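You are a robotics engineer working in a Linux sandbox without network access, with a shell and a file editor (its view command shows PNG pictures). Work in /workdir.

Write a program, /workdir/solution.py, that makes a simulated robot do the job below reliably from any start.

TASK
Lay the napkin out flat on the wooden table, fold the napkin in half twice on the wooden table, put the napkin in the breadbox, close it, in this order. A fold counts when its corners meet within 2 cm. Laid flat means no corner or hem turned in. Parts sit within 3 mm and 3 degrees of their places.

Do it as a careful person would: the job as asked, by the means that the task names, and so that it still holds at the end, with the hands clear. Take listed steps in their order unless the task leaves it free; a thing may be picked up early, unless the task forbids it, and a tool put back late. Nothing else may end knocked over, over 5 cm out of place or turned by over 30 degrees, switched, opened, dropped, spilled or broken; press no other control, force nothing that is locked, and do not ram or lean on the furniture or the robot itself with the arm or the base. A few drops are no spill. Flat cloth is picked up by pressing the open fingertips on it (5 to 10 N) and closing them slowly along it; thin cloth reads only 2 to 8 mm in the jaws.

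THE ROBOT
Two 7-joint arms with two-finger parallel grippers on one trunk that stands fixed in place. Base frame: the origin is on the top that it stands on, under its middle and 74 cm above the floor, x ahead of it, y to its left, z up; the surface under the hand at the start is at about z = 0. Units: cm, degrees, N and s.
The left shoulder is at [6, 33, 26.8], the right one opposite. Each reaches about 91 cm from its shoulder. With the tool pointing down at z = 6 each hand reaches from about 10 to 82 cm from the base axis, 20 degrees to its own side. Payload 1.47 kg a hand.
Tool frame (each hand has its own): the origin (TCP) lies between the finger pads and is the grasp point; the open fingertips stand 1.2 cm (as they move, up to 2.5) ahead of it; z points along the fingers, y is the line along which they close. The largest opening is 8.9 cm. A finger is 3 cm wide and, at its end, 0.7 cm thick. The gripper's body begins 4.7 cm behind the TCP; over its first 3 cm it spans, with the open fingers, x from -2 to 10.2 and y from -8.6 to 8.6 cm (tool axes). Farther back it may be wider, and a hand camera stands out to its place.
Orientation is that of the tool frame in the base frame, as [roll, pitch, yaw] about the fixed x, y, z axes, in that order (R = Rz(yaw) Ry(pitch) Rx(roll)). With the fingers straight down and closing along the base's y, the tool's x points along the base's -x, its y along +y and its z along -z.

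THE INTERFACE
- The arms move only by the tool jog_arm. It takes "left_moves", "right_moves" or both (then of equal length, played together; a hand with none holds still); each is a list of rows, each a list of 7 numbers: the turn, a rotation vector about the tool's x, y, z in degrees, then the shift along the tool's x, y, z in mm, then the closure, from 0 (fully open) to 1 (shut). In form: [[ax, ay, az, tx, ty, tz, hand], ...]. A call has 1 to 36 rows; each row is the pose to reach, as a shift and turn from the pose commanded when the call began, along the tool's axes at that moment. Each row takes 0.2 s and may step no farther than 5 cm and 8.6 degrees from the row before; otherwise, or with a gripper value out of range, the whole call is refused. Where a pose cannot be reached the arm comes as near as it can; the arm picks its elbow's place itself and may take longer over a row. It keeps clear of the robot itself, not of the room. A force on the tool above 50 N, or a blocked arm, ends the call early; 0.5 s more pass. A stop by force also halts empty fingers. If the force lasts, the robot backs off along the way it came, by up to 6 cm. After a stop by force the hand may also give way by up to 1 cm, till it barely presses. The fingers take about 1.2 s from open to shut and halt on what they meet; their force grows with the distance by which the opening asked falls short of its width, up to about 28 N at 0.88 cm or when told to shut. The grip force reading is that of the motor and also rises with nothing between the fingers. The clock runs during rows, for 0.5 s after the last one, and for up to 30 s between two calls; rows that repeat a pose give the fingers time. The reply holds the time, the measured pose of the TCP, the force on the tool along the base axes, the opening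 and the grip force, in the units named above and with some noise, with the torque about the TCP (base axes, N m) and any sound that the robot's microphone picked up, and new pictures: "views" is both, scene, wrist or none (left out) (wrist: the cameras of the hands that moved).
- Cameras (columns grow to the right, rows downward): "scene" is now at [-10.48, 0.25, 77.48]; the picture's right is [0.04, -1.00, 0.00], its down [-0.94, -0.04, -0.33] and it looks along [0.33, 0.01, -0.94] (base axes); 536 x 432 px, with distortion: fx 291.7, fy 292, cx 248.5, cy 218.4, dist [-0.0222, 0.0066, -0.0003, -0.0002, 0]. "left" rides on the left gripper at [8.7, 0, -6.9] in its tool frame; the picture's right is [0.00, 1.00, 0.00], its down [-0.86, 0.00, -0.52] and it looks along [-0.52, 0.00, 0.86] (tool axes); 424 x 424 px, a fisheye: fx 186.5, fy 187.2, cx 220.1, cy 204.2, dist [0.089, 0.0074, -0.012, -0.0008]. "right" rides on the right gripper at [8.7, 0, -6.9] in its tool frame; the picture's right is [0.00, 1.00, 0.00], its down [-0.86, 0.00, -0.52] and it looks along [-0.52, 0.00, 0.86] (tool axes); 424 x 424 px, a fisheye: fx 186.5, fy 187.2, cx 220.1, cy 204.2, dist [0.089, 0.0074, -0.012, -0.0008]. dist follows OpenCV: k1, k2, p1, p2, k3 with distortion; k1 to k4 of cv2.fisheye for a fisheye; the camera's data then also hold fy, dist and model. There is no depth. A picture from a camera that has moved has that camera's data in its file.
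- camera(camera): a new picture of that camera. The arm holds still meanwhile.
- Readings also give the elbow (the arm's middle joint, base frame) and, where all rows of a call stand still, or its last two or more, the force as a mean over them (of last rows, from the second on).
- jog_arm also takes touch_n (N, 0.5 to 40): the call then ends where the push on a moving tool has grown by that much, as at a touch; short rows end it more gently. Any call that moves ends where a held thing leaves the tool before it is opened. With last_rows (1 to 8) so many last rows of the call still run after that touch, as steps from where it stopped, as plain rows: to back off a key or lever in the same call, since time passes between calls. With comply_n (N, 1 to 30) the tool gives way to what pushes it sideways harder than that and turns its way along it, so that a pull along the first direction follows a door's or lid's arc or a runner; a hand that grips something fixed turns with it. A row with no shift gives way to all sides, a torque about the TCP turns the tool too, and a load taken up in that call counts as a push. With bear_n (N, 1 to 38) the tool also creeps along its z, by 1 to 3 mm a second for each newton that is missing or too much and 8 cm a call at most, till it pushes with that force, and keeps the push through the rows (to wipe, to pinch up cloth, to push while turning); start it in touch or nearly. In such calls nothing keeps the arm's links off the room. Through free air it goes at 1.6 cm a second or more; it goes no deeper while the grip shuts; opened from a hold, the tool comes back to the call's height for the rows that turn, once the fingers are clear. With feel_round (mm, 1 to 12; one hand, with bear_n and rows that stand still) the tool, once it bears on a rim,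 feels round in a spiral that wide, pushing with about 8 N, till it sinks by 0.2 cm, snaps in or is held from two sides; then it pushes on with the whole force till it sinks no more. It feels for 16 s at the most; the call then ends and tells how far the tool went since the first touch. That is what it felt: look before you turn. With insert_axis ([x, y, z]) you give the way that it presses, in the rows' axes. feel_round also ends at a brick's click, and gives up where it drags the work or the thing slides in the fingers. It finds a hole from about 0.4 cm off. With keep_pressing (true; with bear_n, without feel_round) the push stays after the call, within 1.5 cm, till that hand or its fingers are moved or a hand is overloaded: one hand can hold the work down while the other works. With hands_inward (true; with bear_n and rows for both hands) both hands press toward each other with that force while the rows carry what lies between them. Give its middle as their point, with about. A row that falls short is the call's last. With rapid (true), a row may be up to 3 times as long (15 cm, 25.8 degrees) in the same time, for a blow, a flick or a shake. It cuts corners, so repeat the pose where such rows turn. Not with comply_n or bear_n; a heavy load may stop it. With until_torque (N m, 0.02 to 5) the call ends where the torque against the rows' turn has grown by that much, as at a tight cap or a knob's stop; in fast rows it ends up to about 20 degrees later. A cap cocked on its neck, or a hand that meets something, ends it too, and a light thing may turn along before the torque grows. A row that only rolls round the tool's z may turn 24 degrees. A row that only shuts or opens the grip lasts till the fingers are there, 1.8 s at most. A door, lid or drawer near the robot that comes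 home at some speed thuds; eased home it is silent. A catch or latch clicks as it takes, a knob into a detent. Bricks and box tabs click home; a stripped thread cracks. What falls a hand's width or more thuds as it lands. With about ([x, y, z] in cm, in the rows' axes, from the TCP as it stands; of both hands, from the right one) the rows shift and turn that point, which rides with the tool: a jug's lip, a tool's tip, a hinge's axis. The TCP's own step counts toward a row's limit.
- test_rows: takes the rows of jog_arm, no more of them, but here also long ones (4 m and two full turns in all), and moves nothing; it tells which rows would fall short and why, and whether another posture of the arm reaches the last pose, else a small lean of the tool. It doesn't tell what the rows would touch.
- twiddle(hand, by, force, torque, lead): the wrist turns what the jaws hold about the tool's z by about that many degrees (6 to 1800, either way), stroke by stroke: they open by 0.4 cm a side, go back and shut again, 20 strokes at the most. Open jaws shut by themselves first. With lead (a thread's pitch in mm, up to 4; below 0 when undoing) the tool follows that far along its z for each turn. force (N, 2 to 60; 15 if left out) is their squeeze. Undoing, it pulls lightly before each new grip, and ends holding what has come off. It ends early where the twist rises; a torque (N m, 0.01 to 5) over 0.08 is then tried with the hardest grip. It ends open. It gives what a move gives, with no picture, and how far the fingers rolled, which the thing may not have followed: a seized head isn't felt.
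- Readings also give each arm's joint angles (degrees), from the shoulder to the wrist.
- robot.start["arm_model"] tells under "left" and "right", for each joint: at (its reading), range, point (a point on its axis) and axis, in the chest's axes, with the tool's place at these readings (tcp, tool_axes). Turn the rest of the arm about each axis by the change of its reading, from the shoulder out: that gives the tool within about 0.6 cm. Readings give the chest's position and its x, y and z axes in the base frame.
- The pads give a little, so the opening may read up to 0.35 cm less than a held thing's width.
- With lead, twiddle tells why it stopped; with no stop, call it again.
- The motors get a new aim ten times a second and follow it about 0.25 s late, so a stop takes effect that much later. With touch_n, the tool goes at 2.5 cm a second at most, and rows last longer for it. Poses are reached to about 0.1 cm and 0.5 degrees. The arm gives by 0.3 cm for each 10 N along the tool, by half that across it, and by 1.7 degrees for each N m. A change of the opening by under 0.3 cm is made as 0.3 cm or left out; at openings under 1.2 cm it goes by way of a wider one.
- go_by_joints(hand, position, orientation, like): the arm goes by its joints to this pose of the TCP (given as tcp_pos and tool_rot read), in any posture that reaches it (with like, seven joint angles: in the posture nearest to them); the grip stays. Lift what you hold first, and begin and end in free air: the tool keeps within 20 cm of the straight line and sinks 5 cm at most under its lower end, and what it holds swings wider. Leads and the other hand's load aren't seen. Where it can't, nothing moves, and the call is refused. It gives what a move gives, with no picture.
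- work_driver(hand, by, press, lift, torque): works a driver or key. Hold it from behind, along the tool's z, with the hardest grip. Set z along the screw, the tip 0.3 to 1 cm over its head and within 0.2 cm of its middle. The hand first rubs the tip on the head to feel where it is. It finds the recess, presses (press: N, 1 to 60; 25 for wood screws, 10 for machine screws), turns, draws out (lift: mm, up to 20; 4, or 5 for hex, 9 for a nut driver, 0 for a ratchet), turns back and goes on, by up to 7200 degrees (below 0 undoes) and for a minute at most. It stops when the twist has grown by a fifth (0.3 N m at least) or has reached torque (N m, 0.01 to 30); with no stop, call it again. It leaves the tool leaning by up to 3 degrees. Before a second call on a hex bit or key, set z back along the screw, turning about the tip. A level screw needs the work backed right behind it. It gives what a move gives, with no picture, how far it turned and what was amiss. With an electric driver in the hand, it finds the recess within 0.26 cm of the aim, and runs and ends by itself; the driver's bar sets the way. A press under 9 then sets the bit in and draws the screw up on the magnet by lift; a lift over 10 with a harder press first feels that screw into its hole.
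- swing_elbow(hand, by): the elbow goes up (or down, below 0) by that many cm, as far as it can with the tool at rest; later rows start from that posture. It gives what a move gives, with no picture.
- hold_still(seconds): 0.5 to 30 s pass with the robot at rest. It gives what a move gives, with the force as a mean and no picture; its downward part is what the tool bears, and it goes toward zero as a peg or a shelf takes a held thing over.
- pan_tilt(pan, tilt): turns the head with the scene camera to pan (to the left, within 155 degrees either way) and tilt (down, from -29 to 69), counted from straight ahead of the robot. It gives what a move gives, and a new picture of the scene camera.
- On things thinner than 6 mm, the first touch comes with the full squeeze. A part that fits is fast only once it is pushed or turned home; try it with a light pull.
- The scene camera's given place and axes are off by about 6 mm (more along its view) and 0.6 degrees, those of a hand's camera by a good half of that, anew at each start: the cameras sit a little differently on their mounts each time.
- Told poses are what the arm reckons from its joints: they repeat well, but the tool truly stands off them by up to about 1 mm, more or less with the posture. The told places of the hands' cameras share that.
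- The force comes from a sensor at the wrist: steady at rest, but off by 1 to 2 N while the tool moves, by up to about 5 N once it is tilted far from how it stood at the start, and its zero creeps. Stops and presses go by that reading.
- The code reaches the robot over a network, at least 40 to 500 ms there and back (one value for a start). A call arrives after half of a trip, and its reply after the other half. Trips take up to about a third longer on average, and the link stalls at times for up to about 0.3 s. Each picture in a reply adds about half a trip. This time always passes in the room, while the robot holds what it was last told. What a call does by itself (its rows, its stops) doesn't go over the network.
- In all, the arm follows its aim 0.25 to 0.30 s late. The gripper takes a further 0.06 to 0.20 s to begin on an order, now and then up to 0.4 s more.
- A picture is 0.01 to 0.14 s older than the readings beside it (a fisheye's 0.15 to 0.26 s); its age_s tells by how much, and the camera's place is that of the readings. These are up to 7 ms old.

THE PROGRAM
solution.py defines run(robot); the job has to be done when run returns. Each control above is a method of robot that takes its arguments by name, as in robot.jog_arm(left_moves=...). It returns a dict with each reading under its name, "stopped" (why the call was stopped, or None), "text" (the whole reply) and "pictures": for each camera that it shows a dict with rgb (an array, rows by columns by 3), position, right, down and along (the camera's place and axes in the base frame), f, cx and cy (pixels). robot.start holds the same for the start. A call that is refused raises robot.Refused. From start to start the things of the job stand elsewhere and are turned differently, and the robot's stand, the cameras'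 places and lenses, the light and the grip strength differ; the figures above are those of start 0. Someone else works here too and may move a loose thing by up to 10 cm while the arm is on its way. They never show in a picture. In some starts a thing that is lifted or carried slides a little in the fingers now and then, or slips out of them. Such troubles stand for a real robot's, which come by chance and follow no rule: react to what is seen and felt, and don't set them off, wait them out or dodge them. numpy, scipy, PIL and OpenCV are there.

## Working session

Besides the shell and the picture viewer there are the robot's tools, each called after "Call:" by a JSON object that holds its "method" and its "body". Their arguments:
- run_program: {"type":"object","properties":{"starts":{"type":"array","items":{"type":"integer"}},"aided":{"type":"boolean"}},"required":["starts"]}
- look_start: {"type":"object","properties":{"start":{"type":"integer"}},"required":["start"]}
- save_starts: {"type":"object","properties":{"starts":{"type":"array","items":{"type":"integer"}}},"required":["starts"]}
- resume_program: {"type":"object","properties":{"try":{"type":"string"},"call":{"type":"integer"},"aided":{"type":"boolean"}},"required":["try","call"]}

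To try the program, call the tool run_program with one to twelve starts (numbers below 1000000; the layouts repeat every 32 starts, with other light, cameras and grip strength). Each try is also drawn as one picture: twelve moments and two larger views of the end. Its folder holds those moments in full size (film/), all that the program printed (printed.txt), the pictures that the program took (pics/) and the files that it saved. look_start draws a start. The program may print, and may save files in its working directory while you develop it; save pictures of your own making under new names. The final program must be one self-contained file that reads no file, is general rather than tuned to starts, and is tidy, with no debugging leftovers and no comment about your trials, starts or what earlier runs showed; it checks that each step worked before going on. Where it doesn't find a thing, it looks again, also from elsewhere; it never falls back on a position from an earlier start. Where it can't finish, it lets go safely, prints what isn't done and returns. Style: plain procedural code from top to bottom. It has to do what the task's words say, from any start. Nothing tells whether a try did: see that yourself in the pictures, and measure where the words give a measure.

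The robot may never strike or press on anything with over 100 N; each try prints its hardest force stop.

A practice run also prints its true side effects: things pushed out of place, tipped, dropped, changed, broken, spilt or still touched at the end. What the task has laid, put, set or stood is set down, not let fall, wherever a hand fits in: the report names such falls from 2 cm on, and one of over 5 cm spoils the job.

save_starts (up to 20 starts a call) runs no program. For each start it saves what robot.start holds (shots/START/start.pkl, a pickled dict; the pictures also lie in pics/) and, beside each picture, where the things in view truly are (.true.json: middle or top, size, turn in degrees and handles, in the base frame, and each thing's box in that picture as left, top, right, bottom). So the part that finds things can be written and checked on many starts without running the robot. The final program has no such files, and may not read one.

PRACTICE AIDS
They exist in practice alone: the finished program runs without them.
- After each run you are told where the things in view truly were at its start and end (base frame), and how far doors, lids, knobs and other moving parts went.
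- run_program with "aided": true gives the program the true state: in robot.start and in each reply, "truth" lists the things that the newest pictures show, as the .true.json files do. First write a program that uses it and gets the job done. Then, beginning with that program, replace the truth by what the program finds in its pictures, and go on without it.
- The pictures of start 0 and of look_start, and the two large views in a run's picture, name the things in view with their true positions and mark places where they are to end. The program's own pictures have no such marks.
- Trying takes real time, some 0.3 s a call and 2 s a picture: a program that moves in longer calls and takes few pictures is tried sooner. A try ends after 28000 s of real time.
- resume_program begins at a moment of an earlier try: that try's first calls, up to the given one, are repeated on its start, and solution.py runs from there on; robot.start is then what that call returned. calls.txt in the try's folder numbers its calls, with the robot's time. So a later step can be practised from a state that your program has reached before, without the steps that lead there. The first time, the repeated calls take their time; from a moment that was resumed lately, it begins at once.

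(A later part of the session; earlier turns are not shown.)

View /workdir/pics/a.png

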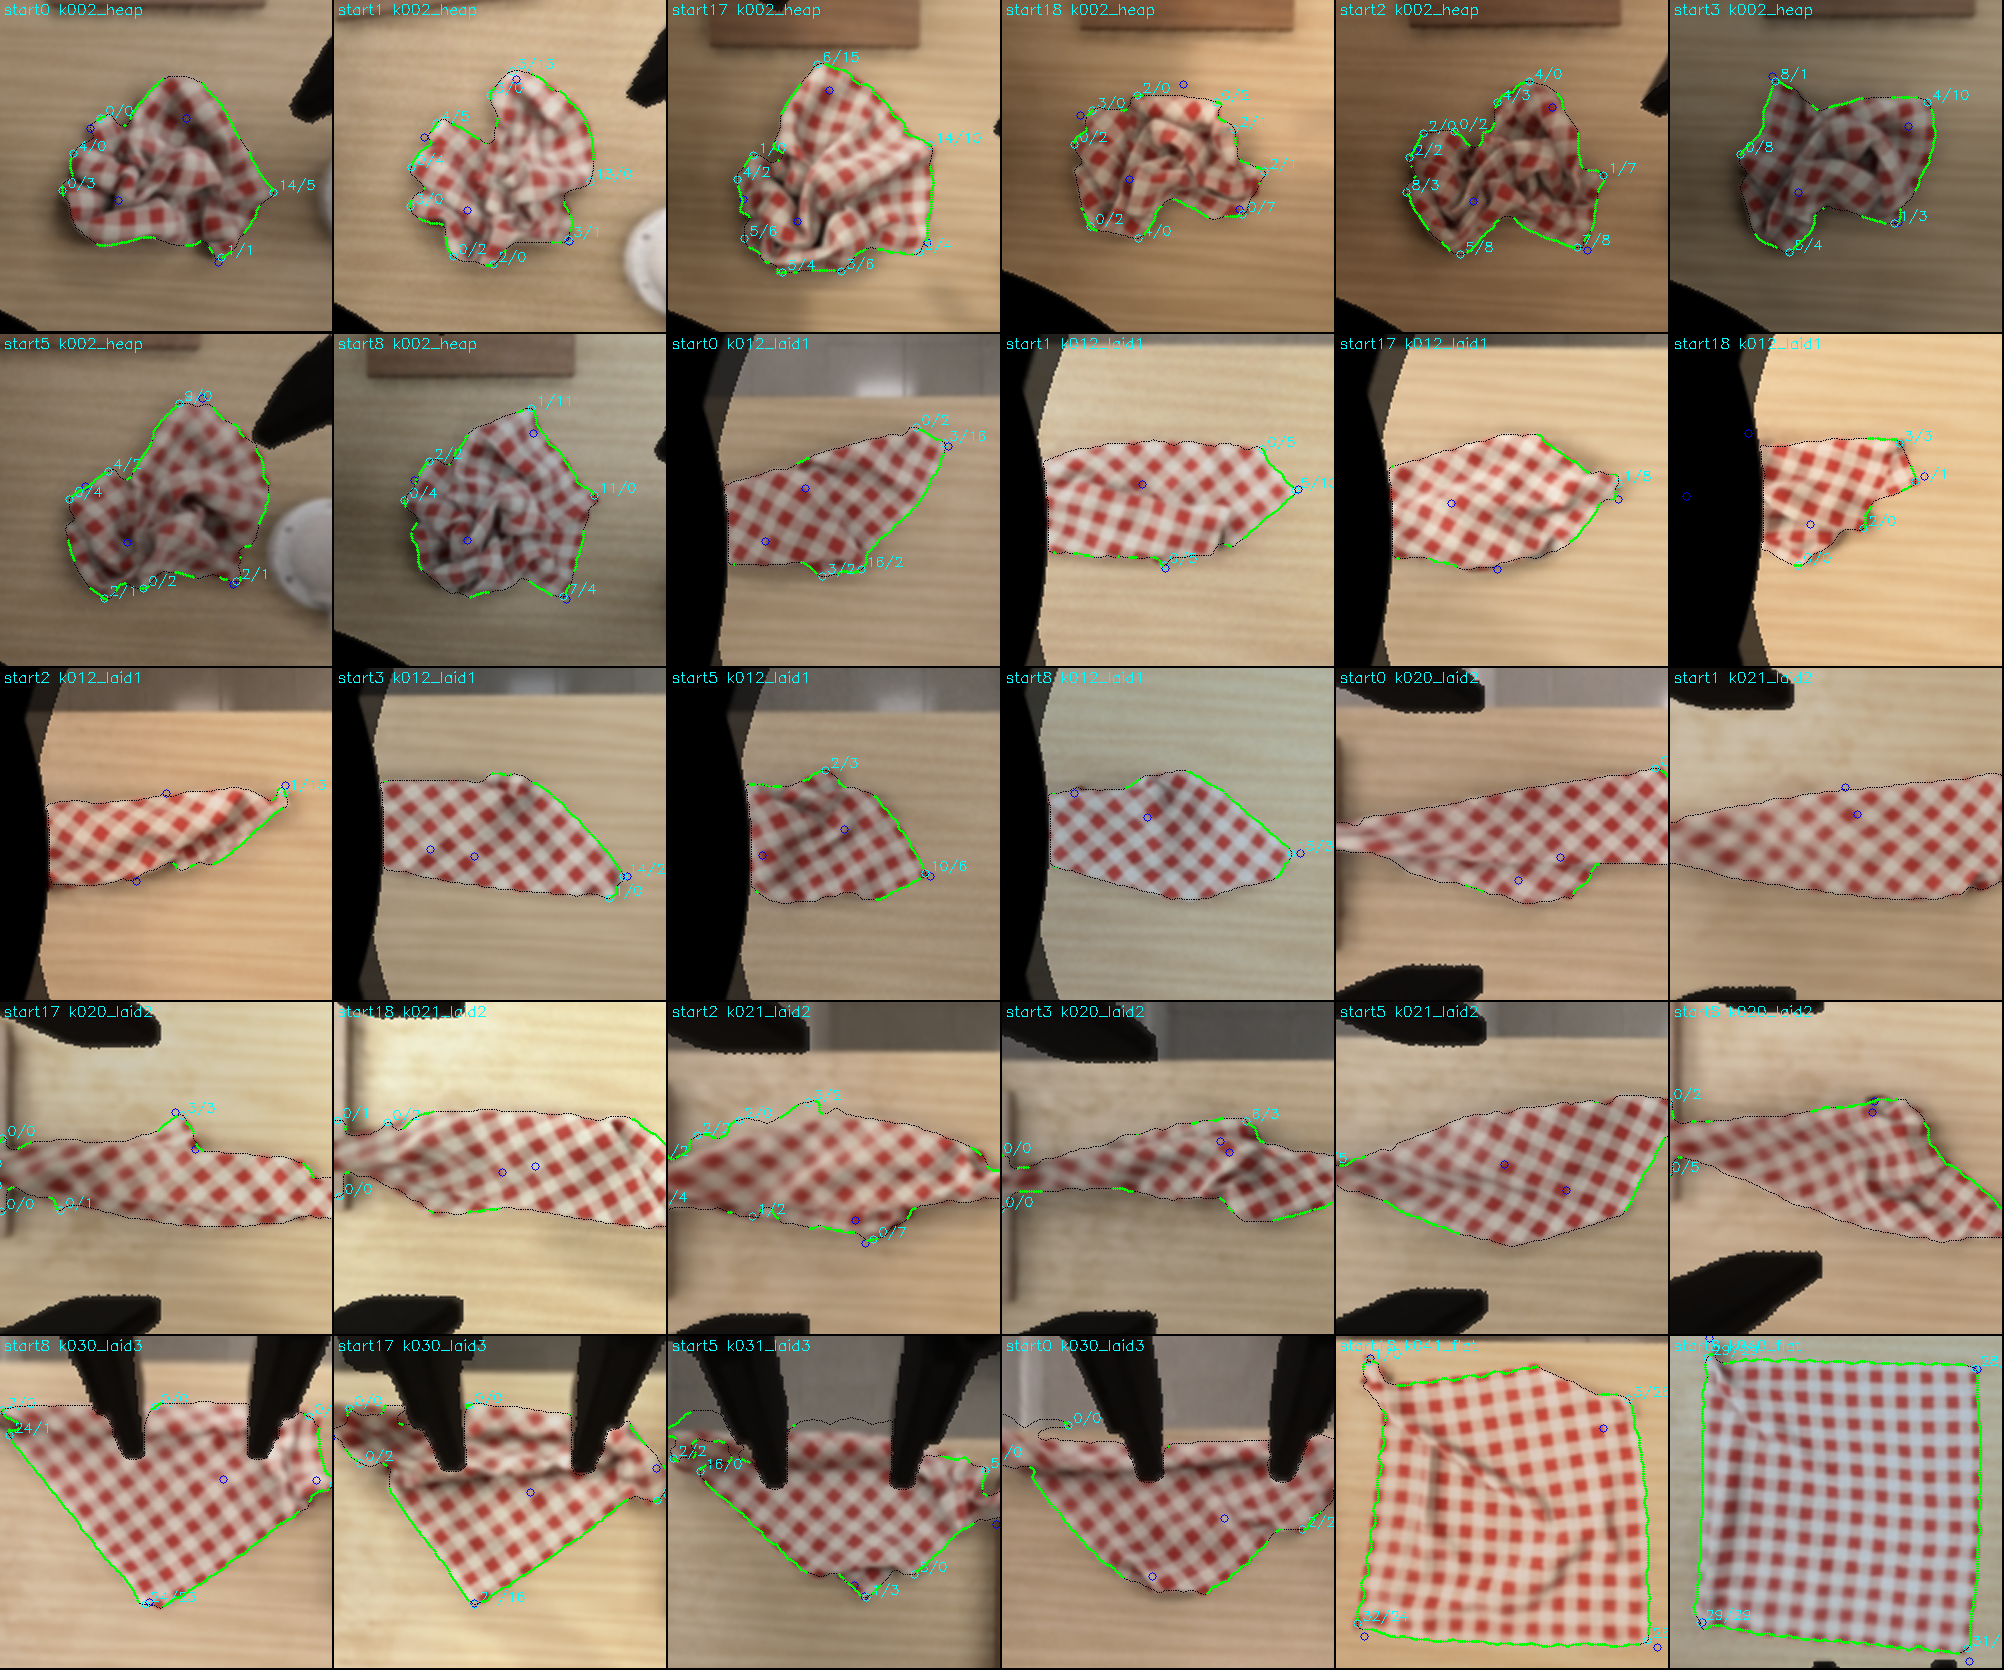

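```bash
cd /workdir; ls; ls dev runs; cat dev/base.py; cat dev/vis.py
```

```text
dev
pics
runs
shots
solution.py
start0
dev:
base.py
e1.py
e2.py
e3.py
e4.py
hems.py
mont.py
raw.py
stages.py
tools.py
vis.py

runs:
002_start1
004_start1
005_start0
005_start17
005_start5
005_start8
006_start0
006_start1
006_start17
006_start18
006_start2
006_start3
006_start5
006_start8
007_start8
008_start18
import time
import numpy as np
import cv2
from scipy.spatial.transform import Rotation as Rot

S = {}
np.set_printoptions(suppress=True, linewidth=200)


def log(*a):
    with open("log.txt", "a") as f:
        print(*a, file=f)

HANDS = ("left", "right")
BASE = {"left": np.array([6.0, 33.0]), "right": np.array([6.0, -33.0])}


def unit(deg):
    return np.array([np.cos(np.radians(deg)), np.sin(np.radians(deg))])


def angle(v):
    return float(np.degrees(np.arctan2(v[1], v[0])))


def wrap(a, period=360.0):
    return (a + period / 2) % period - period / 2


def rotation(pose):
    """pose = [x, y, z, cam, tx, ty]: cam is the bearing of the hand's camera from the fingers, (tx, ty) the lean of the hand's top in degrees."""
    lean = Rot.from_rotvec([-pose[5], pose[4], 0.0], degrees=True)
    return (lean * Rot.from_euler("z", pose[3], degrees=True)).as_matrix() @ np.diag([1.0, -1.0, -1.0])


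def P(xy, z, cam, lean=(0.0, 0.0)):
    return np.array([xy[0], xy[1], z, cam, lean[0], lean[1]], float)


def twist(h, xy, cam):
    return wrap(cam - angle(np.asarray(xy[:2]) - BASE[h]))


def note(r):
    S["n"] = S.get("n", -1) + 1
    if "time_s" in r:
        S["last"] = r
    for h in HANDS:
        if h + "_tcp_pos" in r:
            p = np.array(r[h + "_tcp_pos"], float)
            R = Rot.from_euler("xyz", r[h + "_tool_rot"], degrees=True).as_matrix()
            up = -R[:, 2]
            lean = up[:2] / (np.linalg.norm(up[:2]) + 1e-9) * np.degrees(np.arccos(np.clip(up[2], -1, 1)))
            cam = angle(Rot.from_rotvec([lean[1], -lean[0], 0.0], degrees=True).apply(R[:, 0]))
            tw = twist(h, p, cam)
            roll = r[h + "_joint angles"][6] * (1 if h == "left" else -1)
            S[h] = P(p, p[2], angle(p[:2] - BASE[h]) + roll + wrap(tw - roll), lean)
    if "truth" in r:
        tr = r["truth"]
        for t in (tr["things"] if isinstance(tr, dict) else tr):
            S.setdefault("truth", {})[t["name"]] = t
    return r


def begin(robot):
    S["robot"] = robot
    note(robot.start)
    S["grip"] = {h: float(np.clip(1 - robot.start[h + "_grip_width"] / 8.9, 0, 1)) if robot.start[h + "_grip_force"] < 10 else 1.0 for h in HANDS}


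def rows_for(h, poses, grips):
    p0, R0 = S[h][:3], rotation(S[h])
    return [[*map(float, Rot.from_matrix(R0.T @ rotation(q)).as_rotvec(degrees=True)), *map(float, R0.T @ (q[:3] - p0) * 10), float(g)] for q, g in zip(poses, grips)]


def play(paths, grips=None, views="none", **kw):
    n = len(next(iter(paths.values())))
    grips = grips or {}
    for i in range(0, n, 36):
        args = {}
        for h, poses in paths.items():
            g = np.broadcast_to(grips.get(h, S["grip"][h]), n)[i:i + 36]
            args[h + "_moves"] = rows_for(h, poses[i:i + 36], g)
            S["grip"][h] = float(g[-1])
        r = note(S["robot"].jog_arm(**args, views=views if i + 36 >= n else "none", **kw))
        if r["stopped"]:
            if "touch_n" not in kw:
                log("   stopped:", r["stopped"])
            break
    for h in paths:
        e = np.linalg.norm(S[h][:3] - paths[h][-1][:3])
        if e > 0.6 and not r["stopped"]:
            log("   SHORT", h, e, paths[h][-1].round(1), S[h].round(1), [l for l in r["text"].split("\n") if not l.startswith(("left_", "right_", "chest", "head", "time"))])
    return r


def route(goals, step=4.0, turn=7.5):
    goals = {h: (g if isinstance(g, list) else [g]) for h, g in goals.items()}
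    cur = {h: S[h] for h in goals}
    paths = {h: [] for h in goals}
    for k in range(max(len(g) for g in goals.values())):
        nxt = {h: g[min(k, len(g) - 1)].copy() for h, g in goals.items()}
        n = 1
        for h, q in nxt.items():
            q[3] = angle(q[:2] - BASE[h]) + twist(h, q, q[3])
            d = q - cur[h]
            n = max(n, int(np.ceil(max(np.linalg.norm(d[:3]) / step, np.linalg.norm(d[3:]) / turn))))
        for h in goals:
            paths[h] += [cur[h] + (nxt[h] - cur[h]) * t for t in np.arange(1, n + 1) / n]
        cur = nxt
    return paths


def move(goals, step=4.0, turn=7.5, **kw):
    return play(route(goals, step, turn), **kw)


def shifted(h, dx=0.0, dy=0.0, dz=0.0):
    return S[h] + [dx, dy, dz, 0, 0, 0]


def closure(width):
    return 1 - width / 8.9


def show(tag, *hands):
    r = S["last"]
    log(f"[{tag}] call={S['n']} t={r.get('time_s')} real={time.time() - S.setdefault('t0', time.time()):.0f}")
    for h in hands:
        log("    ", h, S[h].round(1), *(f"{k}={r.get(h + '_' + k)}" for k in ("force", "grip_width", "joint angles")))


def nap():
    t = S.get("truth", {}).get("napkin")
    log("     napkin", t and (t["own_corners"], t["lies_open"], t["top_z"]))
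    return t


def snap(cam, tag="pic"):
    pic = note(S["robot"].camera(camera=cam))["pictures"][cam]
    keep(pic, tag)
    return pic


def keep(pic, tag):
    import pickle
    pickle.dump({"pic": pic, "truth": S.get("truth"), "hands": {h: S[h] for h in HANDS}}, open(f"k{S['n']:03d}_{tag}.pkl", "wb"))


def air(h, xy, z, cam):
    """A pose that leans toward the arm's base as far as its reach needs."""
    out = np.asarray(xy[:2], float) - BASE[h]
    r = np.linalg.norm(out)
    for t in range(0, 85):
        c, s = unit(t)
        if np.hypot(r - 24.7 * s - 7.6 * c, z + 24.7 * c - 7.6 * s - 26.8) < 61:
            break
    return P(xy, z, cam, -out / r * t)


def either(h, xy, cam):
    return cam if abs(twist(h, xy, cam)) < 155 else cam + 180


def posture(h, pose):
    """Joint angles near the pose with the elbow straight up."""
    out = pose[:2] - BASE[h]
    r = np.linalg.norm(out)
    t = -pose[4:] @ out / r
    c, s = unit(t)
    wr, wz = r - 24.7 * s - 7.6 * c, pose[2] + 24.7 * c - 7.6 * s - 26.8
    d = np.clip(np.hypot(wr, wz), 14, 64.5)
    j4 = 202.9 - np.degrees(np.arccos((29.8**2 + 35.1**2 - d * d) / (2 * 29.8 * 35.1)))
    j2 = np.degrees(np.arctan2(wr, wz) - np.arccos((29.8**2 + d * d - 35.1**2) / (2 * 29.8 * d))) - 10.2
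    side = -1 if h == "left" else 1
    return [float(a) for a in (side * angle(out), j2, 0, j4, 0, 180 - j4 - j2 + t, -side * twist(h, pose, pose[3]))]


def swing(h, pose):
    try:
        r = note(S["robot"].go_by_joints(hand=h, position=[float(a) for a in pose[:3]], orientation=[float(a) for a in Rot.from_matrix(rotation(pose)).as_euler("xyz", degrees=True)], like=posture(h, pose)))
        if r["stopped"]:
            log("   swing stopped", r["stopped"])
    except S["robot"].Refused as e:
        log("   swing refused", h, pose.round(1), e)
        move({h: pose})
RES = 0.2
X0, X1, Y0, Y1 = -24.0, 72.0, -50.0, 100.0
GX, GY = np.meshgrid(np.arange(X1, X0, -RES), np.arange(Y1, Y0, -RES), indexing="ij")


def project(pic, pts):
    d = np.asarray(pts, float) - pic["position"]
    x, y, z = d @ pic["right"], d @ pic["down"], d @ pic["along"]
    k = pic["dist"]
    if pic["model"] == "fisheye":
        r = np.hypot(x, y) + 1e-9
        th = np.arctan2(r, z)
        s = th * (1 + k[0] * th**2 + k[1] * th**4 + k[2] * th**6 + k[3] * th**8) / r
        a, b, ok = x * s, y * s, th < 1.06
    else:
        zz = np.maximum(z, 1e-3)
        x, y = x / zz, y / zz
        r2 = np.minimum(x * x + y * y, 4.0)
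        s = 1 + k[0] * r2 + k[1] * r2**2 + k[4] * r2**3
        a = x * s + 2 * k[2] * x * y + k[3] * (r2 + 2 * x * x)
        b = y * s + k[2] * (r2 + 2 * y * y) + 2 * k[3] * x * y
        ok = z > 1
    u, v = pic["f"] * a + pic["cx"], pic["fy"] * b + pic["cy"]
    h, w = pic["rgb"].shape[:2]
    return u, v, ok & (u > 1) & (u < w - 2) & (v > 1) & (v < h - 2)


def to_xy(cols_rows):
    p = np.asarray(cols_rows, float)
    return np.stack([X1 - p[..., 1] * RES, Y1 - p[..., 0] * RES], -1)


def to_px(xy):
    p = np.asarray(xy, float)
    return np.stack([(Y1 - p[..., 1]) / RES, (X1 - p[..., 0]) / RES], -1)


def sample(img, xy):
    p = to_px(xy).astype(np.float32)
    q = p.reshape(-1, 1, 2) if p.ndim != 3 else p
    return cv2.remap(img.astype(np.float32), q[..., 0], q[..., 1], cv2.INTER_LINEAR).reshape(p.shape[:-1])


def disc(cm):
    n = 2 * int(round(cm / RES)) + 1
    return cv2.getStructuringElement(cv2.MORPH_ELLIPSE, (n, n))


def own_hand(pic):
    """Pixels of a hand camera that show its own fingers or housing."""
    g = cv2.GaussianBlur(pic["rgb"].max(2).astype(np.float32), (0, 0), 0.8)
    hide = np.zeros(g.shape, np.uint8)
    if pic["model"] == "fisheye":
        hide[215:] = g[215:] < 0.36 * np.percentile(g[40:300, 100:330], 70)
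        hide = cv2.dilate(cv2.morphologyEx(hide, cv2.MORPH_OPEN, np.ones((5, 5), np.uint8)), np.ones((5, 5), np.uint8))
        hide[322:] = 1
    return hide


def top_view(pic, z=0.15):
    u, v, ok = project(pic, np.stack([GX, GY, np.full_like(GX, z)], -1))
    u, v = u.astype(np.float32), v.astype(np.float32)
    ok &= cv2.remap(own_hand(pic), u, v, cv2.INTER_NEAREST) == 0
    src = pic["rgb"].astype(np.float32)
    rgb = cv2.GaussianBlur(cv2.remap(cv2.GaussianBlur(src, (0, 0), 0.5), u, v, cv2.INTER_LINEAR), (0, 0), 0.7)
    log = np.log(rgb + 2)
    red, yellow = log[..., 0] - log[..., 1], log[..., 1] - log[..., 2]
    on = ok & (GX > -10) & (GX < 52) & (GY > -45) & (GY < 80)
    bright = on & (log[..., 1] > np.percentile(log[..., 1][on], 30))
    wood = bright & (yellow > np.percentile(yellow[bright], 80) - 0.1)
    wood &= red < np.percentile(red[wood], 30) + 0.06
    return {"rgb": rgb, "ok": ok, "red": red - np.median(red[wood]), "yellow": yellow - np.median(yellow[wood]), "light": log[..., 1] - np.median(log[..., 1][wood]), "eye": np.array(pic["position"])}


def cloth_mask(view):
    checks = (view["ok"] & (view["red"] > 0.36) & (view["yellow"] < -0.1 + 0.15 * view["red"])).astype(np.uint8)
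    checks = cv2.morphologyEx(checks, cv2.MORPH_OPEN, np.ones((2, 2), np.uint8))
    if checks.sum() < 30:
        return np.zeros_like(checks)
    near = cv2.dilate(checks, disc(3.0)) > 0
    inner = (cv2.dilate(checks, disc(1.0)) > 0) & (cv2.erode(near.astype(np.uint8), disc(3.0)) > 0) | (checks > 0)
    cloth = np.median(view["yellow"][inner])
    wood = (view["ok"] & ~near & (view["yellow"] > cloth + 0.06) & (view["red"] < 0.09)).astype(np.float32)
    level = (cloth + (cv2.GaussianBlur(view["yellow"] * wood, (0, 0), 12)) / (cv2.GaussianBlur(wood, (0, 0), 12) + 1e-3)) / 2
    mask = (view["ok"] & near & ((view["yellow"] < level) | (checks > 0))).astype(np.uint8)
    mask = cv2.morphologyEx(cv2.morphologyEx(mask, cv2.MORPH_CLOSE, disc(0.4)), cv2.MORPH_OPEN, np.ones((3, 3), np.uint8))
    n, labels = cv2.connectedComponents(mask)
    best = np.argmax(np.bincount(labels[checks > 0], minlength=n)[1:]) + 1
    rim = max(cv2.findContours((labels == best).astype(np.uint8), cv2.RETR_EXTERNAL, cv2.CHAIN_APPROX_NONE)[0], key=len)
    return cv2.drawContours(np.zeros_like(mask), [rim], 0, 1, -1)


def outline(mask):
    """The mask's rim as points 0.2 cm apart, counterclockwise seen from above."""
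    rims = cv2.findContours(mask, cv2.RETR_EXTERNAL, cv2.CHAIN_APPROX_NONE)[0]
    if not rims:
        return np.zeros((0, 2))
    p = to_xy(max(rims, key=len)[:, 0])
    if np.sum(p[:, 0] * np.roll(p[:, 1], -1) - p[:, 1] * np.roll(p[:, 0], -1)) < 0:
        p = p[::-1]
    p = (p + np.roll(p, 1, 0) + np.roll(p, -1, 0)) / 3
    p = np.vstack([p, p[:1]])
    s = np.r_[0, np.cumsum(np.linalg.norm(np.diff(p, axis=0), axis=1))]
    t = np.arange(0, s[-1], 0.2)
    return np.stack([np.interp(t, s, p[:, 0]), np.interp(t, s, p[:, 1])], -1)


CHECK = 2.8


def weave(view, mask, centres, spread=1.5):
    """Direction (modulo 90 degrees) and strength of the check pattern round each centre."""
    off = np.stack(np.meshgrid(*[np.arange(-3.2, 3.3, 0.4)] * 2), -1).reshape(-1, 2)
    pts = centres[:, None] + off
    w = sample(cv2.erode(mask, disc(0.2)), pts) * np.exp(-(off**2).sum(1) / (2 * spread**2))
    val = np.minimum(sample(view["red"], pts), 0.7)
    total = w.sum(1, keepdims=True) + 1e-6
    val = (val - (val * w).sum(1, keepdims=True) / total) * w / total
    turns = np.arange(0, 180, 3.0)
    amp = np.abs(val @ np.exp(2j * np.pi / CHECK * off @ unit(turns)))
    both = np.sqrt(amp[:, :30] * amp[:, 30:]) + (amp[:, :30] + amp[:, 30:]) / 2
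    return turns[both.argmax(1)], both.max(1)


def survey(view, mask):
    """The rim with, for each point, its heading, its bend, and whether it runs along the weave as a hem does."""
    o = outline(mask)
    ahead, behind = np.roll(o, -6, 0) - o, o - np.roll(o, 6, 0)
    heading = np.degrees(np.arctan2(*(ahead + behind).T[::-1]))
    ahead, behind = np.roll(o, -12, 0) - np.roll(o, -2, 0), np.roll(o, 2, 0) - np.roll(o, 12, 0)
    bend = wrap(np.degrees(np.arctan2(*ahead.T[::-1]) - np.arctan2(*behind.T[::-1])))
    grain, strength = weave(view, mask, o + 1.3 * unit(heading + 90).T)
    seen = sample(cv2.erode(view["ok"].astype(np.uint8), disc(0.6)), o) > 0.5
    skew = wrap(heading - grain, 90)
    return {"rim": o, "heading": heading, "bend": bend, "skew": skew, "strength": strength, "seen": seen, "hem": seen & (np.abs(skew) < 17) & (strength > 0.06)}


def hem_from(sv, i, way):
    """Index of the farthest rim point up to which a hem runs from the corner i."""
    n = len(sv["rim"])
    end, misses = i, 0
    for k in range(6, min(190, n // 2)):
        j = (i + way * k) % n
        if sv["hem"][j]:
            end, misses = j, max(0, misses - 1)
        else:
            misses += 1
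        if misses > 11 or (k > 12 and abs(sv["bend"][j]) > 50):
            break
    return end


def tips(sv):
    """Convex points of the rim, each with the two hems that leave it."""
    b, o = sv["bend"], sv["rim"]
    found = []
    for i in np.flatnonzero((b > 50) & sv["seen"]):
        if b[i] < np.roll(b, 10 - i)[:21].max():
            continue
        ends = [hem_from(sv, i, way) for way in (1, -1)]
        found.append({"i": i, "at": o[i], "bend": b[i], "ends": ends, "runs": [float(np.linalg.norm(o[j] - o[i])) for j in ends],
                      "out": angle(o[i] - (o[(i + 12) % len(o)] + o[i - 12]) / 2)})
    return found
```

```bash
cd /workdir; cat dev/e3.py; cat dev/e4.py; cat dev/tools.py dev/mont.py dev/stages.py dev/raw.py dev/hems.py
```

```text
def pinch(targets, width=4.0, rows=4):
    move({h: [air(h, xy, 10, cam), air(h, xy, 3.6, cam)] for h, (xy, cam) in targets.items()}, grips={h: closure(width) for h in targets})
    for h in targets:
        move({h: shifted(h, dz=-2)}, step=1, touch_n=4)
    play({h: [shifted(h, dz=-0.15)] * (rows + 1) for h in targets}, grips={h: np.linspace(closure(width), 1, rows + 1) for h in targets})
    show("pinch", *targets)


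def release(h, width=4.0):
    play({h: [S[h]]}, grips={h: closure(width)})


def corners():
    return np.array(S["truth"]["napkin"]["own_corners"])


def hang_and_lay(yb, z_end):
    h = "left"
    p = S[h]
    out = p[:2] - BASE[h]
    r = np.linalg.norm(out)
    way = [air(h, p[:2], 14, p[3]), air(h, BASE[h] + out / r * max(r, 34), 48, p[3])]
    if p[1] > 40:
        way.append(air(h, [42, 36], 52, 90))
    way.append(air(h, [40, yb + 5], 52, 90))
    move({h: way, "right": P([30, yb - 14], 25, 0)})
    snap("scene", "hang"); show("hang", h); nap()
    move({h: [air(h, [40, yb + 5], 49, 90), air(h, [40, yb + 25], 31, 90), air(h, [40, yb + 44], 14, 90), air(h, [40, yb + 50], z_end, 90)]}, step=3.5)


def run(robot):
    begin(robot)
    t = nap()
    yb = S["truth"]["breadbox"]["centre"][1] + 12
    xe = S["truth"]["wooden table"]["top"][0] + 39
    c = np.array(t["centre"][:2])
    move({"left": P(BASE["left"] + unit(angle(c - BASE["left"]) - 5) * max(30, np.linalg.norm(c - BASE["left"])), 20, 150), "right": P([36, yb - 10], 25, 90)}, turn=8.3)
    o = outline(cloth_mask(top_view(snap("left", "heap"), 1.0)))
    o = o[np.linalg.norm(o - BASE["left"], axis=1) > 27]
    tip = o[np.argmax(np.linalg.norm(o - c, axis=1))]
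    d = angle(tip - c)
    pinch({"left": (tip - unit(d) * 2, either("left", tip, d))})
    hang_and_lay(yb, 6)
    release("left")
    move({"left": [shifted("left", dz=10), P([38, yb + 14], 24, 90)]})
    o = outline(cloth_mask(top_view(snap("left", "laid1")))); show("laid1"); nap()
    tip = o[np.argmin(o[:, 1])]
    d = angle(tip - o[np.linalg.norm(o - tip, axis=1) < 4].mean(0))
    pinch({"left": (tip - unit(d) * 2, either("left", tip, d))})
    hang_and_lay(yb, 6)
    move({"right": air("right", [40, yb + 18], 20, -90)}, turn=8.3)
    o = outline(cloth_mask(top_view(snap("right", "laid2")))); show("laid2", *HANDS); nap()
    i = np.argmin(o[:, 1])
    o = np.roll(o, -i, 0)
    j = np.argmax(np.linalg.norm(o - o[0], axis=1) > 10)
    d = angle(o[j + 8] - o[j - 8]) - 90
    pinch({"right": (o[j] - unit(d) * 1.8, either("right", o[j], d))})
    gap = np.linalg.norm(S["left"][:2] - S["right"][:2])
    log("gap", gap)
    gap = min(gap - 2, 36)
    move({"left": [shifted("left", dz=5, dy=-3), air("left", [34, yb + 3 + gap], 36, 90)], "right": [shifted("right", dz=8), air("right", [34, yb + 3], 36, -90)]})
    show("up", *HANDS); nap()
    move({"left": shifted("left", dy=10)}, step=1, touch_n=2.5)
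    snap("scene", "two"); show("taut", *HANDS); nap()
    gap = S["left"][1] - S["right"][1] - 1
    move({"left": [air("left", [32, yb + 3 + gap], 30, 90), air("left", [50, yb + 3 + gap], 10, 90), air("left", [51, yb + 3 + gap], 6, 90)],
          "right": [air("right", [32, yb + 3], 30, -90), air("right", [50, yb + 3], 10, -90), air("right", [51, yb + 5], 4, -90)]}, step=3)
    release("right")
    move({"right": [shifted("right", dz=10), air("right", [36, yb + 18], 22, 180)]}, turn=8.3)
    o = outline(cloth_mask(top_view(snap("right", "laid3")))); show("laid3", *HANDS); nap()
    tip = o[np.argmin(o[:, 0])]
    d = angle(tip - o[np.linalg.norm(o - tip, axis=1) < 4].mean(0))
    pinch({"right": (tip - unit(d) * 2, either("right", tip, d))})
    x = xe - 3
    move({"left": [shifted("left", dz=10, dy=-3), air("left", [x - 2, yb + 25], 38, 45), air("left", [x, yb + 3], 38, 0)], "right": [shifted("right", dz=12), air("right", [x - 26, yb + 12], 38, 180), air("right", [x - 28, yb + 3], 38, 180)]})
    move({"right": shifted("right", dx=-8)}, step=1, touch_n=2.5)
    snap("scene", "two"); show("taut", *HANDS); nap()
    xr = S["right"][0] + 0.5
    move({"left": [air("left", [x, yb + 2], 35, 0), air("left", [x, yb + 32], 7, 0), air("left", [x, yb + 38], 3, 0)],
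          "right": [P([xr, yb + 2], 35, 180), P([xr, yb + 32], 7, 180, (0, -25)), P([xr, yb + 38], 3.3, 180, (0, -25))]}, step=3)
    show("down", *HANDS); nap()
    play({h: [S[h]] for h in HANDS}, grips={h: closure(3) for h in HANDS})
    move({"left": [shifted("left", dz=10), air("left", [38, yb + 20], 28, 0)], "right": [shifted("right", dz=10, dy=-5), P([30, yb - 14], 25, 90)]}, turn=8.3)
    snap("left", "flat"); show("flat", *HANDS); nap()
def corners():
    return np.array(S["truth"]["napkin"]["own_corners"])


def trial(h, k, tag, inset, cam_off, width, other_pose):
    ks = corners()[:, :2]
    d = angle(ks[k] - ks.mean(0))
    xy = ks[k] - unit(d) * inset
    cam = either(h, xy, d + cam_off)
    swing(h, P(xy, 9, cam))
    move({h: P(xy, 3.5, cam)}, grips={h: closure(width)})
    move({h: shifted(h, dz=-2)}, step=1, touch_n=5)
    show(tag + " touch", h)
    snap(h, tag + "a")
    z = S[h][2]
    play({h: [shifted(h, dz=-0.25)] * 4}, grips={h: np.linspace(closure(width), 1, 4)})
    snap(h, tag + "b")
    show(tag + " shut", h); nap()
    move({h: P(xy - unit(d) * 2, 10, cam)})
    o = "left" if h == "right" else "right"
    snap(h, tag + "c")
    show(tag + " up", h); nap()
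    move({h: [P(xy + unit(d) * 0.5, z + 0.3, cam)]}, step=2)
    play({h: [S[h]]}, grips={h: closure(width)})
    move({h: shifted(h, dz=9)})
    snap(h, tag + "d")
    show(tag + " off", h); nap()


def run(robot):
    begin(robot)
    show("begin", *HANDS); nap()
    swing("right", P([30, -10], 22, -60)); show("sw", "right")
    if robot.start["left_tcp_pos"][1] > 0 and corners()[0][0] > 50:
        trial("right", 2, "A", 3.0, 90, 3.0, None)
        swing("right", P([30, -10], 22, -60))
        trial("left", 1, "B", 3.2, 0, 2.5, None)
    else:
        trial("right", 0, "A", 2.0, 90, 4.0, None)
        trial("right", 0, "B", 3.0, 45, 2.5, None)
    move({"right": P([30, -10], 22, 60)}); show("jog", "right")
    note(robot.swing_elbow(hand="right", by=20)); show("elbow", "right")
import json,pickle,glob,os
exec(open('/workdir/dev/base.py').read()); exec(open('/workdir/dev/vis.py').read())
def load(f):
    f=f.replace('.png','').replace('.json','')
    p=json.load(open(f+'.json'))
    for k in('position','right','down','along','dist'): p[k]=np.array(p[k],float)
    p['rgb']=cv2.imread(f+'.png')[...,::-1].copy(); return p
def save(f,im): cv2.imwrite(f,np.ascontiguousarray(im[...,::-1]) if im.ndim==3 else im)
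def grid(ims,cols):
    H=max(a.shape[0] for a in ims);W=max(a.shape[1] for a in ims)
    ims=[np.pad(a,((0,H-a.shape[0]+2),(0,W-a.shape[1]+2),(0,0))) for a in ims]
    while len(ims)%cols: ims.append(np.zeros_like(ims[0]))
    return np.vstack([np.hstack(ims[i:i+cols]) for i in range(0,len(ims),cols)])
def draw(view,mask,pts=(),pad=6,scale=2,centre=None,half=None,label=''):
    im=np.clip(view['rgb'],0,255).astype(np.uint8); im[~view['ok']]//=3
    o=outline(mask)
    if centre is None:
        if len(o)==0: return np.zeros((50,50,3),np.uint8)
        centre=(o.max(0)+o.min(0))/2; half=half or (o.max(0)-o.min(0)).max()/2+pad
    a=to_px(np.array(centre)+half).astype(int).clip(0); b=to_px(np.array(centre)-half).astype(int)
    im=cv2.resize(im[a[1]:b[1],a[0]:b[0]],None,fx=scale,fy=scale,interpolation=cv2.INTER_CUBIC)
    f=lambda p:tuple(((to_px(p)-a+0.5)*scale-0.5).round().astype(int).tolist())
    for p in o[::2]: cv2.circle(im,f(p),0,(0,255,0),-1)
    for p,txt,col in pts:
        cv2.circle(im,f(p),4,col,1); cv2.putText(im,txt,tuple(np.add(f(p),(5,-3)).tolist()),0,0.45,col,1)
    cv2.putText(im,label,(3,14),0,0.5,(0,255,255),1)
    return im
import sys,cv2,numpy as np,os
# mont.py out cols height files...
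out,cols,H=sys.argv[1],int(sys.argv[2]),int(sys.argv[3])
ims=[]
for f in sys.argv[4:]:
    a=cv2.imread(f)
    a=cv2.resize(a,(int(a.shape[1]*H/a.shape[0]),H),interpolation=cv2.INTER_CUBIC if H>a.shape[0] else cv2.INTER_AREA)
    p=f.split('/'); lab=[x for x in p if 'start' in x]
    cv2.putText(a,(lab[0].split('_',1)[1] +' ' if lab and '_' in lab[0] else '')+p[-1][:-4],(3,14),0,0.5,(0,255,0),1); ims.append(a)
W=max(a.shape[1] for a in ims)
ims=[np.pad(a,((0,0),(0,W-a.shape[1]),(0,0))) for a in ims]
while len(ims)%cols: ims.append(np.zeros_like(ims[0]))
cv2.imwrite(out,np.vstack([np.hstack(ims[i:i+cols]) for i in range(0,len(ims),cols)]))
exec(open('/workdir/dev/tools.py').read())
import sys
# stages.py out tags(comma) half scale runs...
out,tags,half,scale=sys.argv[1],sys.argv[2].split(','),float(sys.argv[3]),float(sys.argv[4])
ims=[]
for r in sys.argv[5:]:
    for tag in tags:
        fs=sorted(glob.glob(f'{r}/k*_{tag}.pkl'))
        if not fs: ims.append(np.zeros((10,10,3),np.uint8)); continue
        d=pickle.load(open(fs[-1],'rb'))
        v=top_view(d['pic']); m=cloth_mask(v)
        t=(d['truth'] or {}).get('napkin')
        pts=[(k[:2],str(i),(0,0,255)) for i,k in enumerate(t['own_corners'])] if t else []
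        o=outline(m)
        c=np.mean([k[:2] for k in t['own_corners']],0) if t else ((o.max(0)+o.min(0))/2 if len(o) else None)
        ims.append(draw(v,m,pts,centre=c,half=half,scale=scale,label=r.split('_')[-1]+' '+tag))
save(out,grid(ims,len(tags)*(2 if len(tags)<=3 else 1)))
exec(open('/workdir/dev/tools.py').read())
import sys
# raw.py out cols crop(x0,y0,x1,y1) scale files...
out,cols,crop,scale=sys.argv[1],int(sys.argv[2]),[int(a) for a in sys.argv[3].split(',')],float(sys.argv[4])
ims=[]
for f in sys.argv[5:]:
    d=pickle.load(open(f,'rb')); im=d['pic']['rgb'][crop[1]:crop[3],crop[0]:crop[2]]
    im=cv2.resize(im,None,fx=scale,fy=scale,interpolation=cv2.INTER_CUBIC)
    t=(d['truth'] or {}).get('napkin')
    if t:
        u,v,ok=project(d['pic'],t['own_corners'])
        for a,b in zip(u,v): cv2.circle(im,(int((a-crop[0])*scale),int((b-crop[1])*scale)),4,(0,0,255),1)
    cv2.putText(im,f.split('/')[-2].split('_')[-1]+' '+f.split('/')[-1][:-4],(3,14),0,0.5,(0,255,255),1); ims.append(im)
save(out,grid(ims,cols))
exec(open('/workdir/dev/tools.py').read())
import sys
out,cols,half,scale=sys.argv[1],int(sys.argv[2]),float(sys.argv[3]),float(sys.argv[4])
ims=[]
for f in sys.argv[5:]:
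    d=pickle.load(open(f,'rb'))
    v=top_view(d['pic'],0.4); m=cloth_mask(v)
    if m.sum()<200: ims.append(np.zeros((9,9,3),np.uint8)); continue
    sv=survey(v,m); o=sv['rim']
    t=(d['truth'] or {}).get('napkin')
    pts=[(k[:2],'',(0,0,255)) for i,k in enumerate(t['own_corners'])] if t else []
    c=(o.max(0)+o.min(0))/2
    for q in tips(sv): pts.append((q['at'],'%d/%d'%tuple(q['runs']),(0,255,255)))
    im=draw(v,m*0,pts,centre=c,half=half,scale=scale,label=f.split('/')[-2].split('_')[-1]+' '+f.split('/')[-1][:-4])
    a=to_px(c+half).astype(int).clip(0)
    for p,hm in zip(o,sv['hem']):
        cv2.circle(im,tuple(((to_px(p)-a+0.5)*scale-0.5).round().astype(int).tolist()),1 if hm else 0,(0,255,0) if hm else (0,0,0),-1)
    ims.append(im)
save(out,grid(ims,cols))
```

```bash
cd /workdir; python3 dev/stages.py /tmp/a.png laid1,laid2,laid3,flat 32 1.2 runs/006_start{0,1,8,17,18}; ls runs/006_start8; cat runs/006_start8/calls.txt | head -50
```

```text
calls.txt
film
film.png
k002_heap.pkl
k008_hang.pkl
k012_laid1.pkl
k017_hang.pkl
k020_laid2.pkl
k026_two.pkl
k030_laid3.pkl
k036_two.pkl
k040_flat.pkl
log.txt
pics
printed.txt
solution.py
1 2.9 s jog_arm
2 3.1 s camera
3 9.1 s jog_arm
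4 10.7 s jog_arm
5 13.7 s jog_arm
6 21.8 s jog_arm
7 24.5 s jog_arm
8 24.7 s camera
9 29.6 s jog_arm
10 31.2 s jog_arm
11 35.4 s jog_arm
12 35.6 s camera
13 41.9 s jog_arm
14 43.5 s jog_arm
15 51.1 s jog_arm
16 59.1 s jog_arm
17 59.3 s camera
18 65.2 s jog_arm
19 68.2 s jog_arm
20 68.4 s camera
21 71.4 s jog_arm
22 73.0 s jog_arm
23 80.4 s jog_arm
24 84.0 s jog_arm
25 88.4 s jog_arm
26 88.6 s camera
27 92.5 s jog_arm
28 94.1 s jog_arm
29 102.1 s jog_arm
30 102.2 s camera
31 104.4 s jog_arm
32 106.1 s jog_arm
33 109.8 s jog_arm
34 113.9 s jog_arm
35 115.7 s jog_arm
36 115.9 s camera
37 120.6 s jog_arm
38 122.2 s jog_arm
39 126.2 s jog_arm
40 126.4 s camera
```

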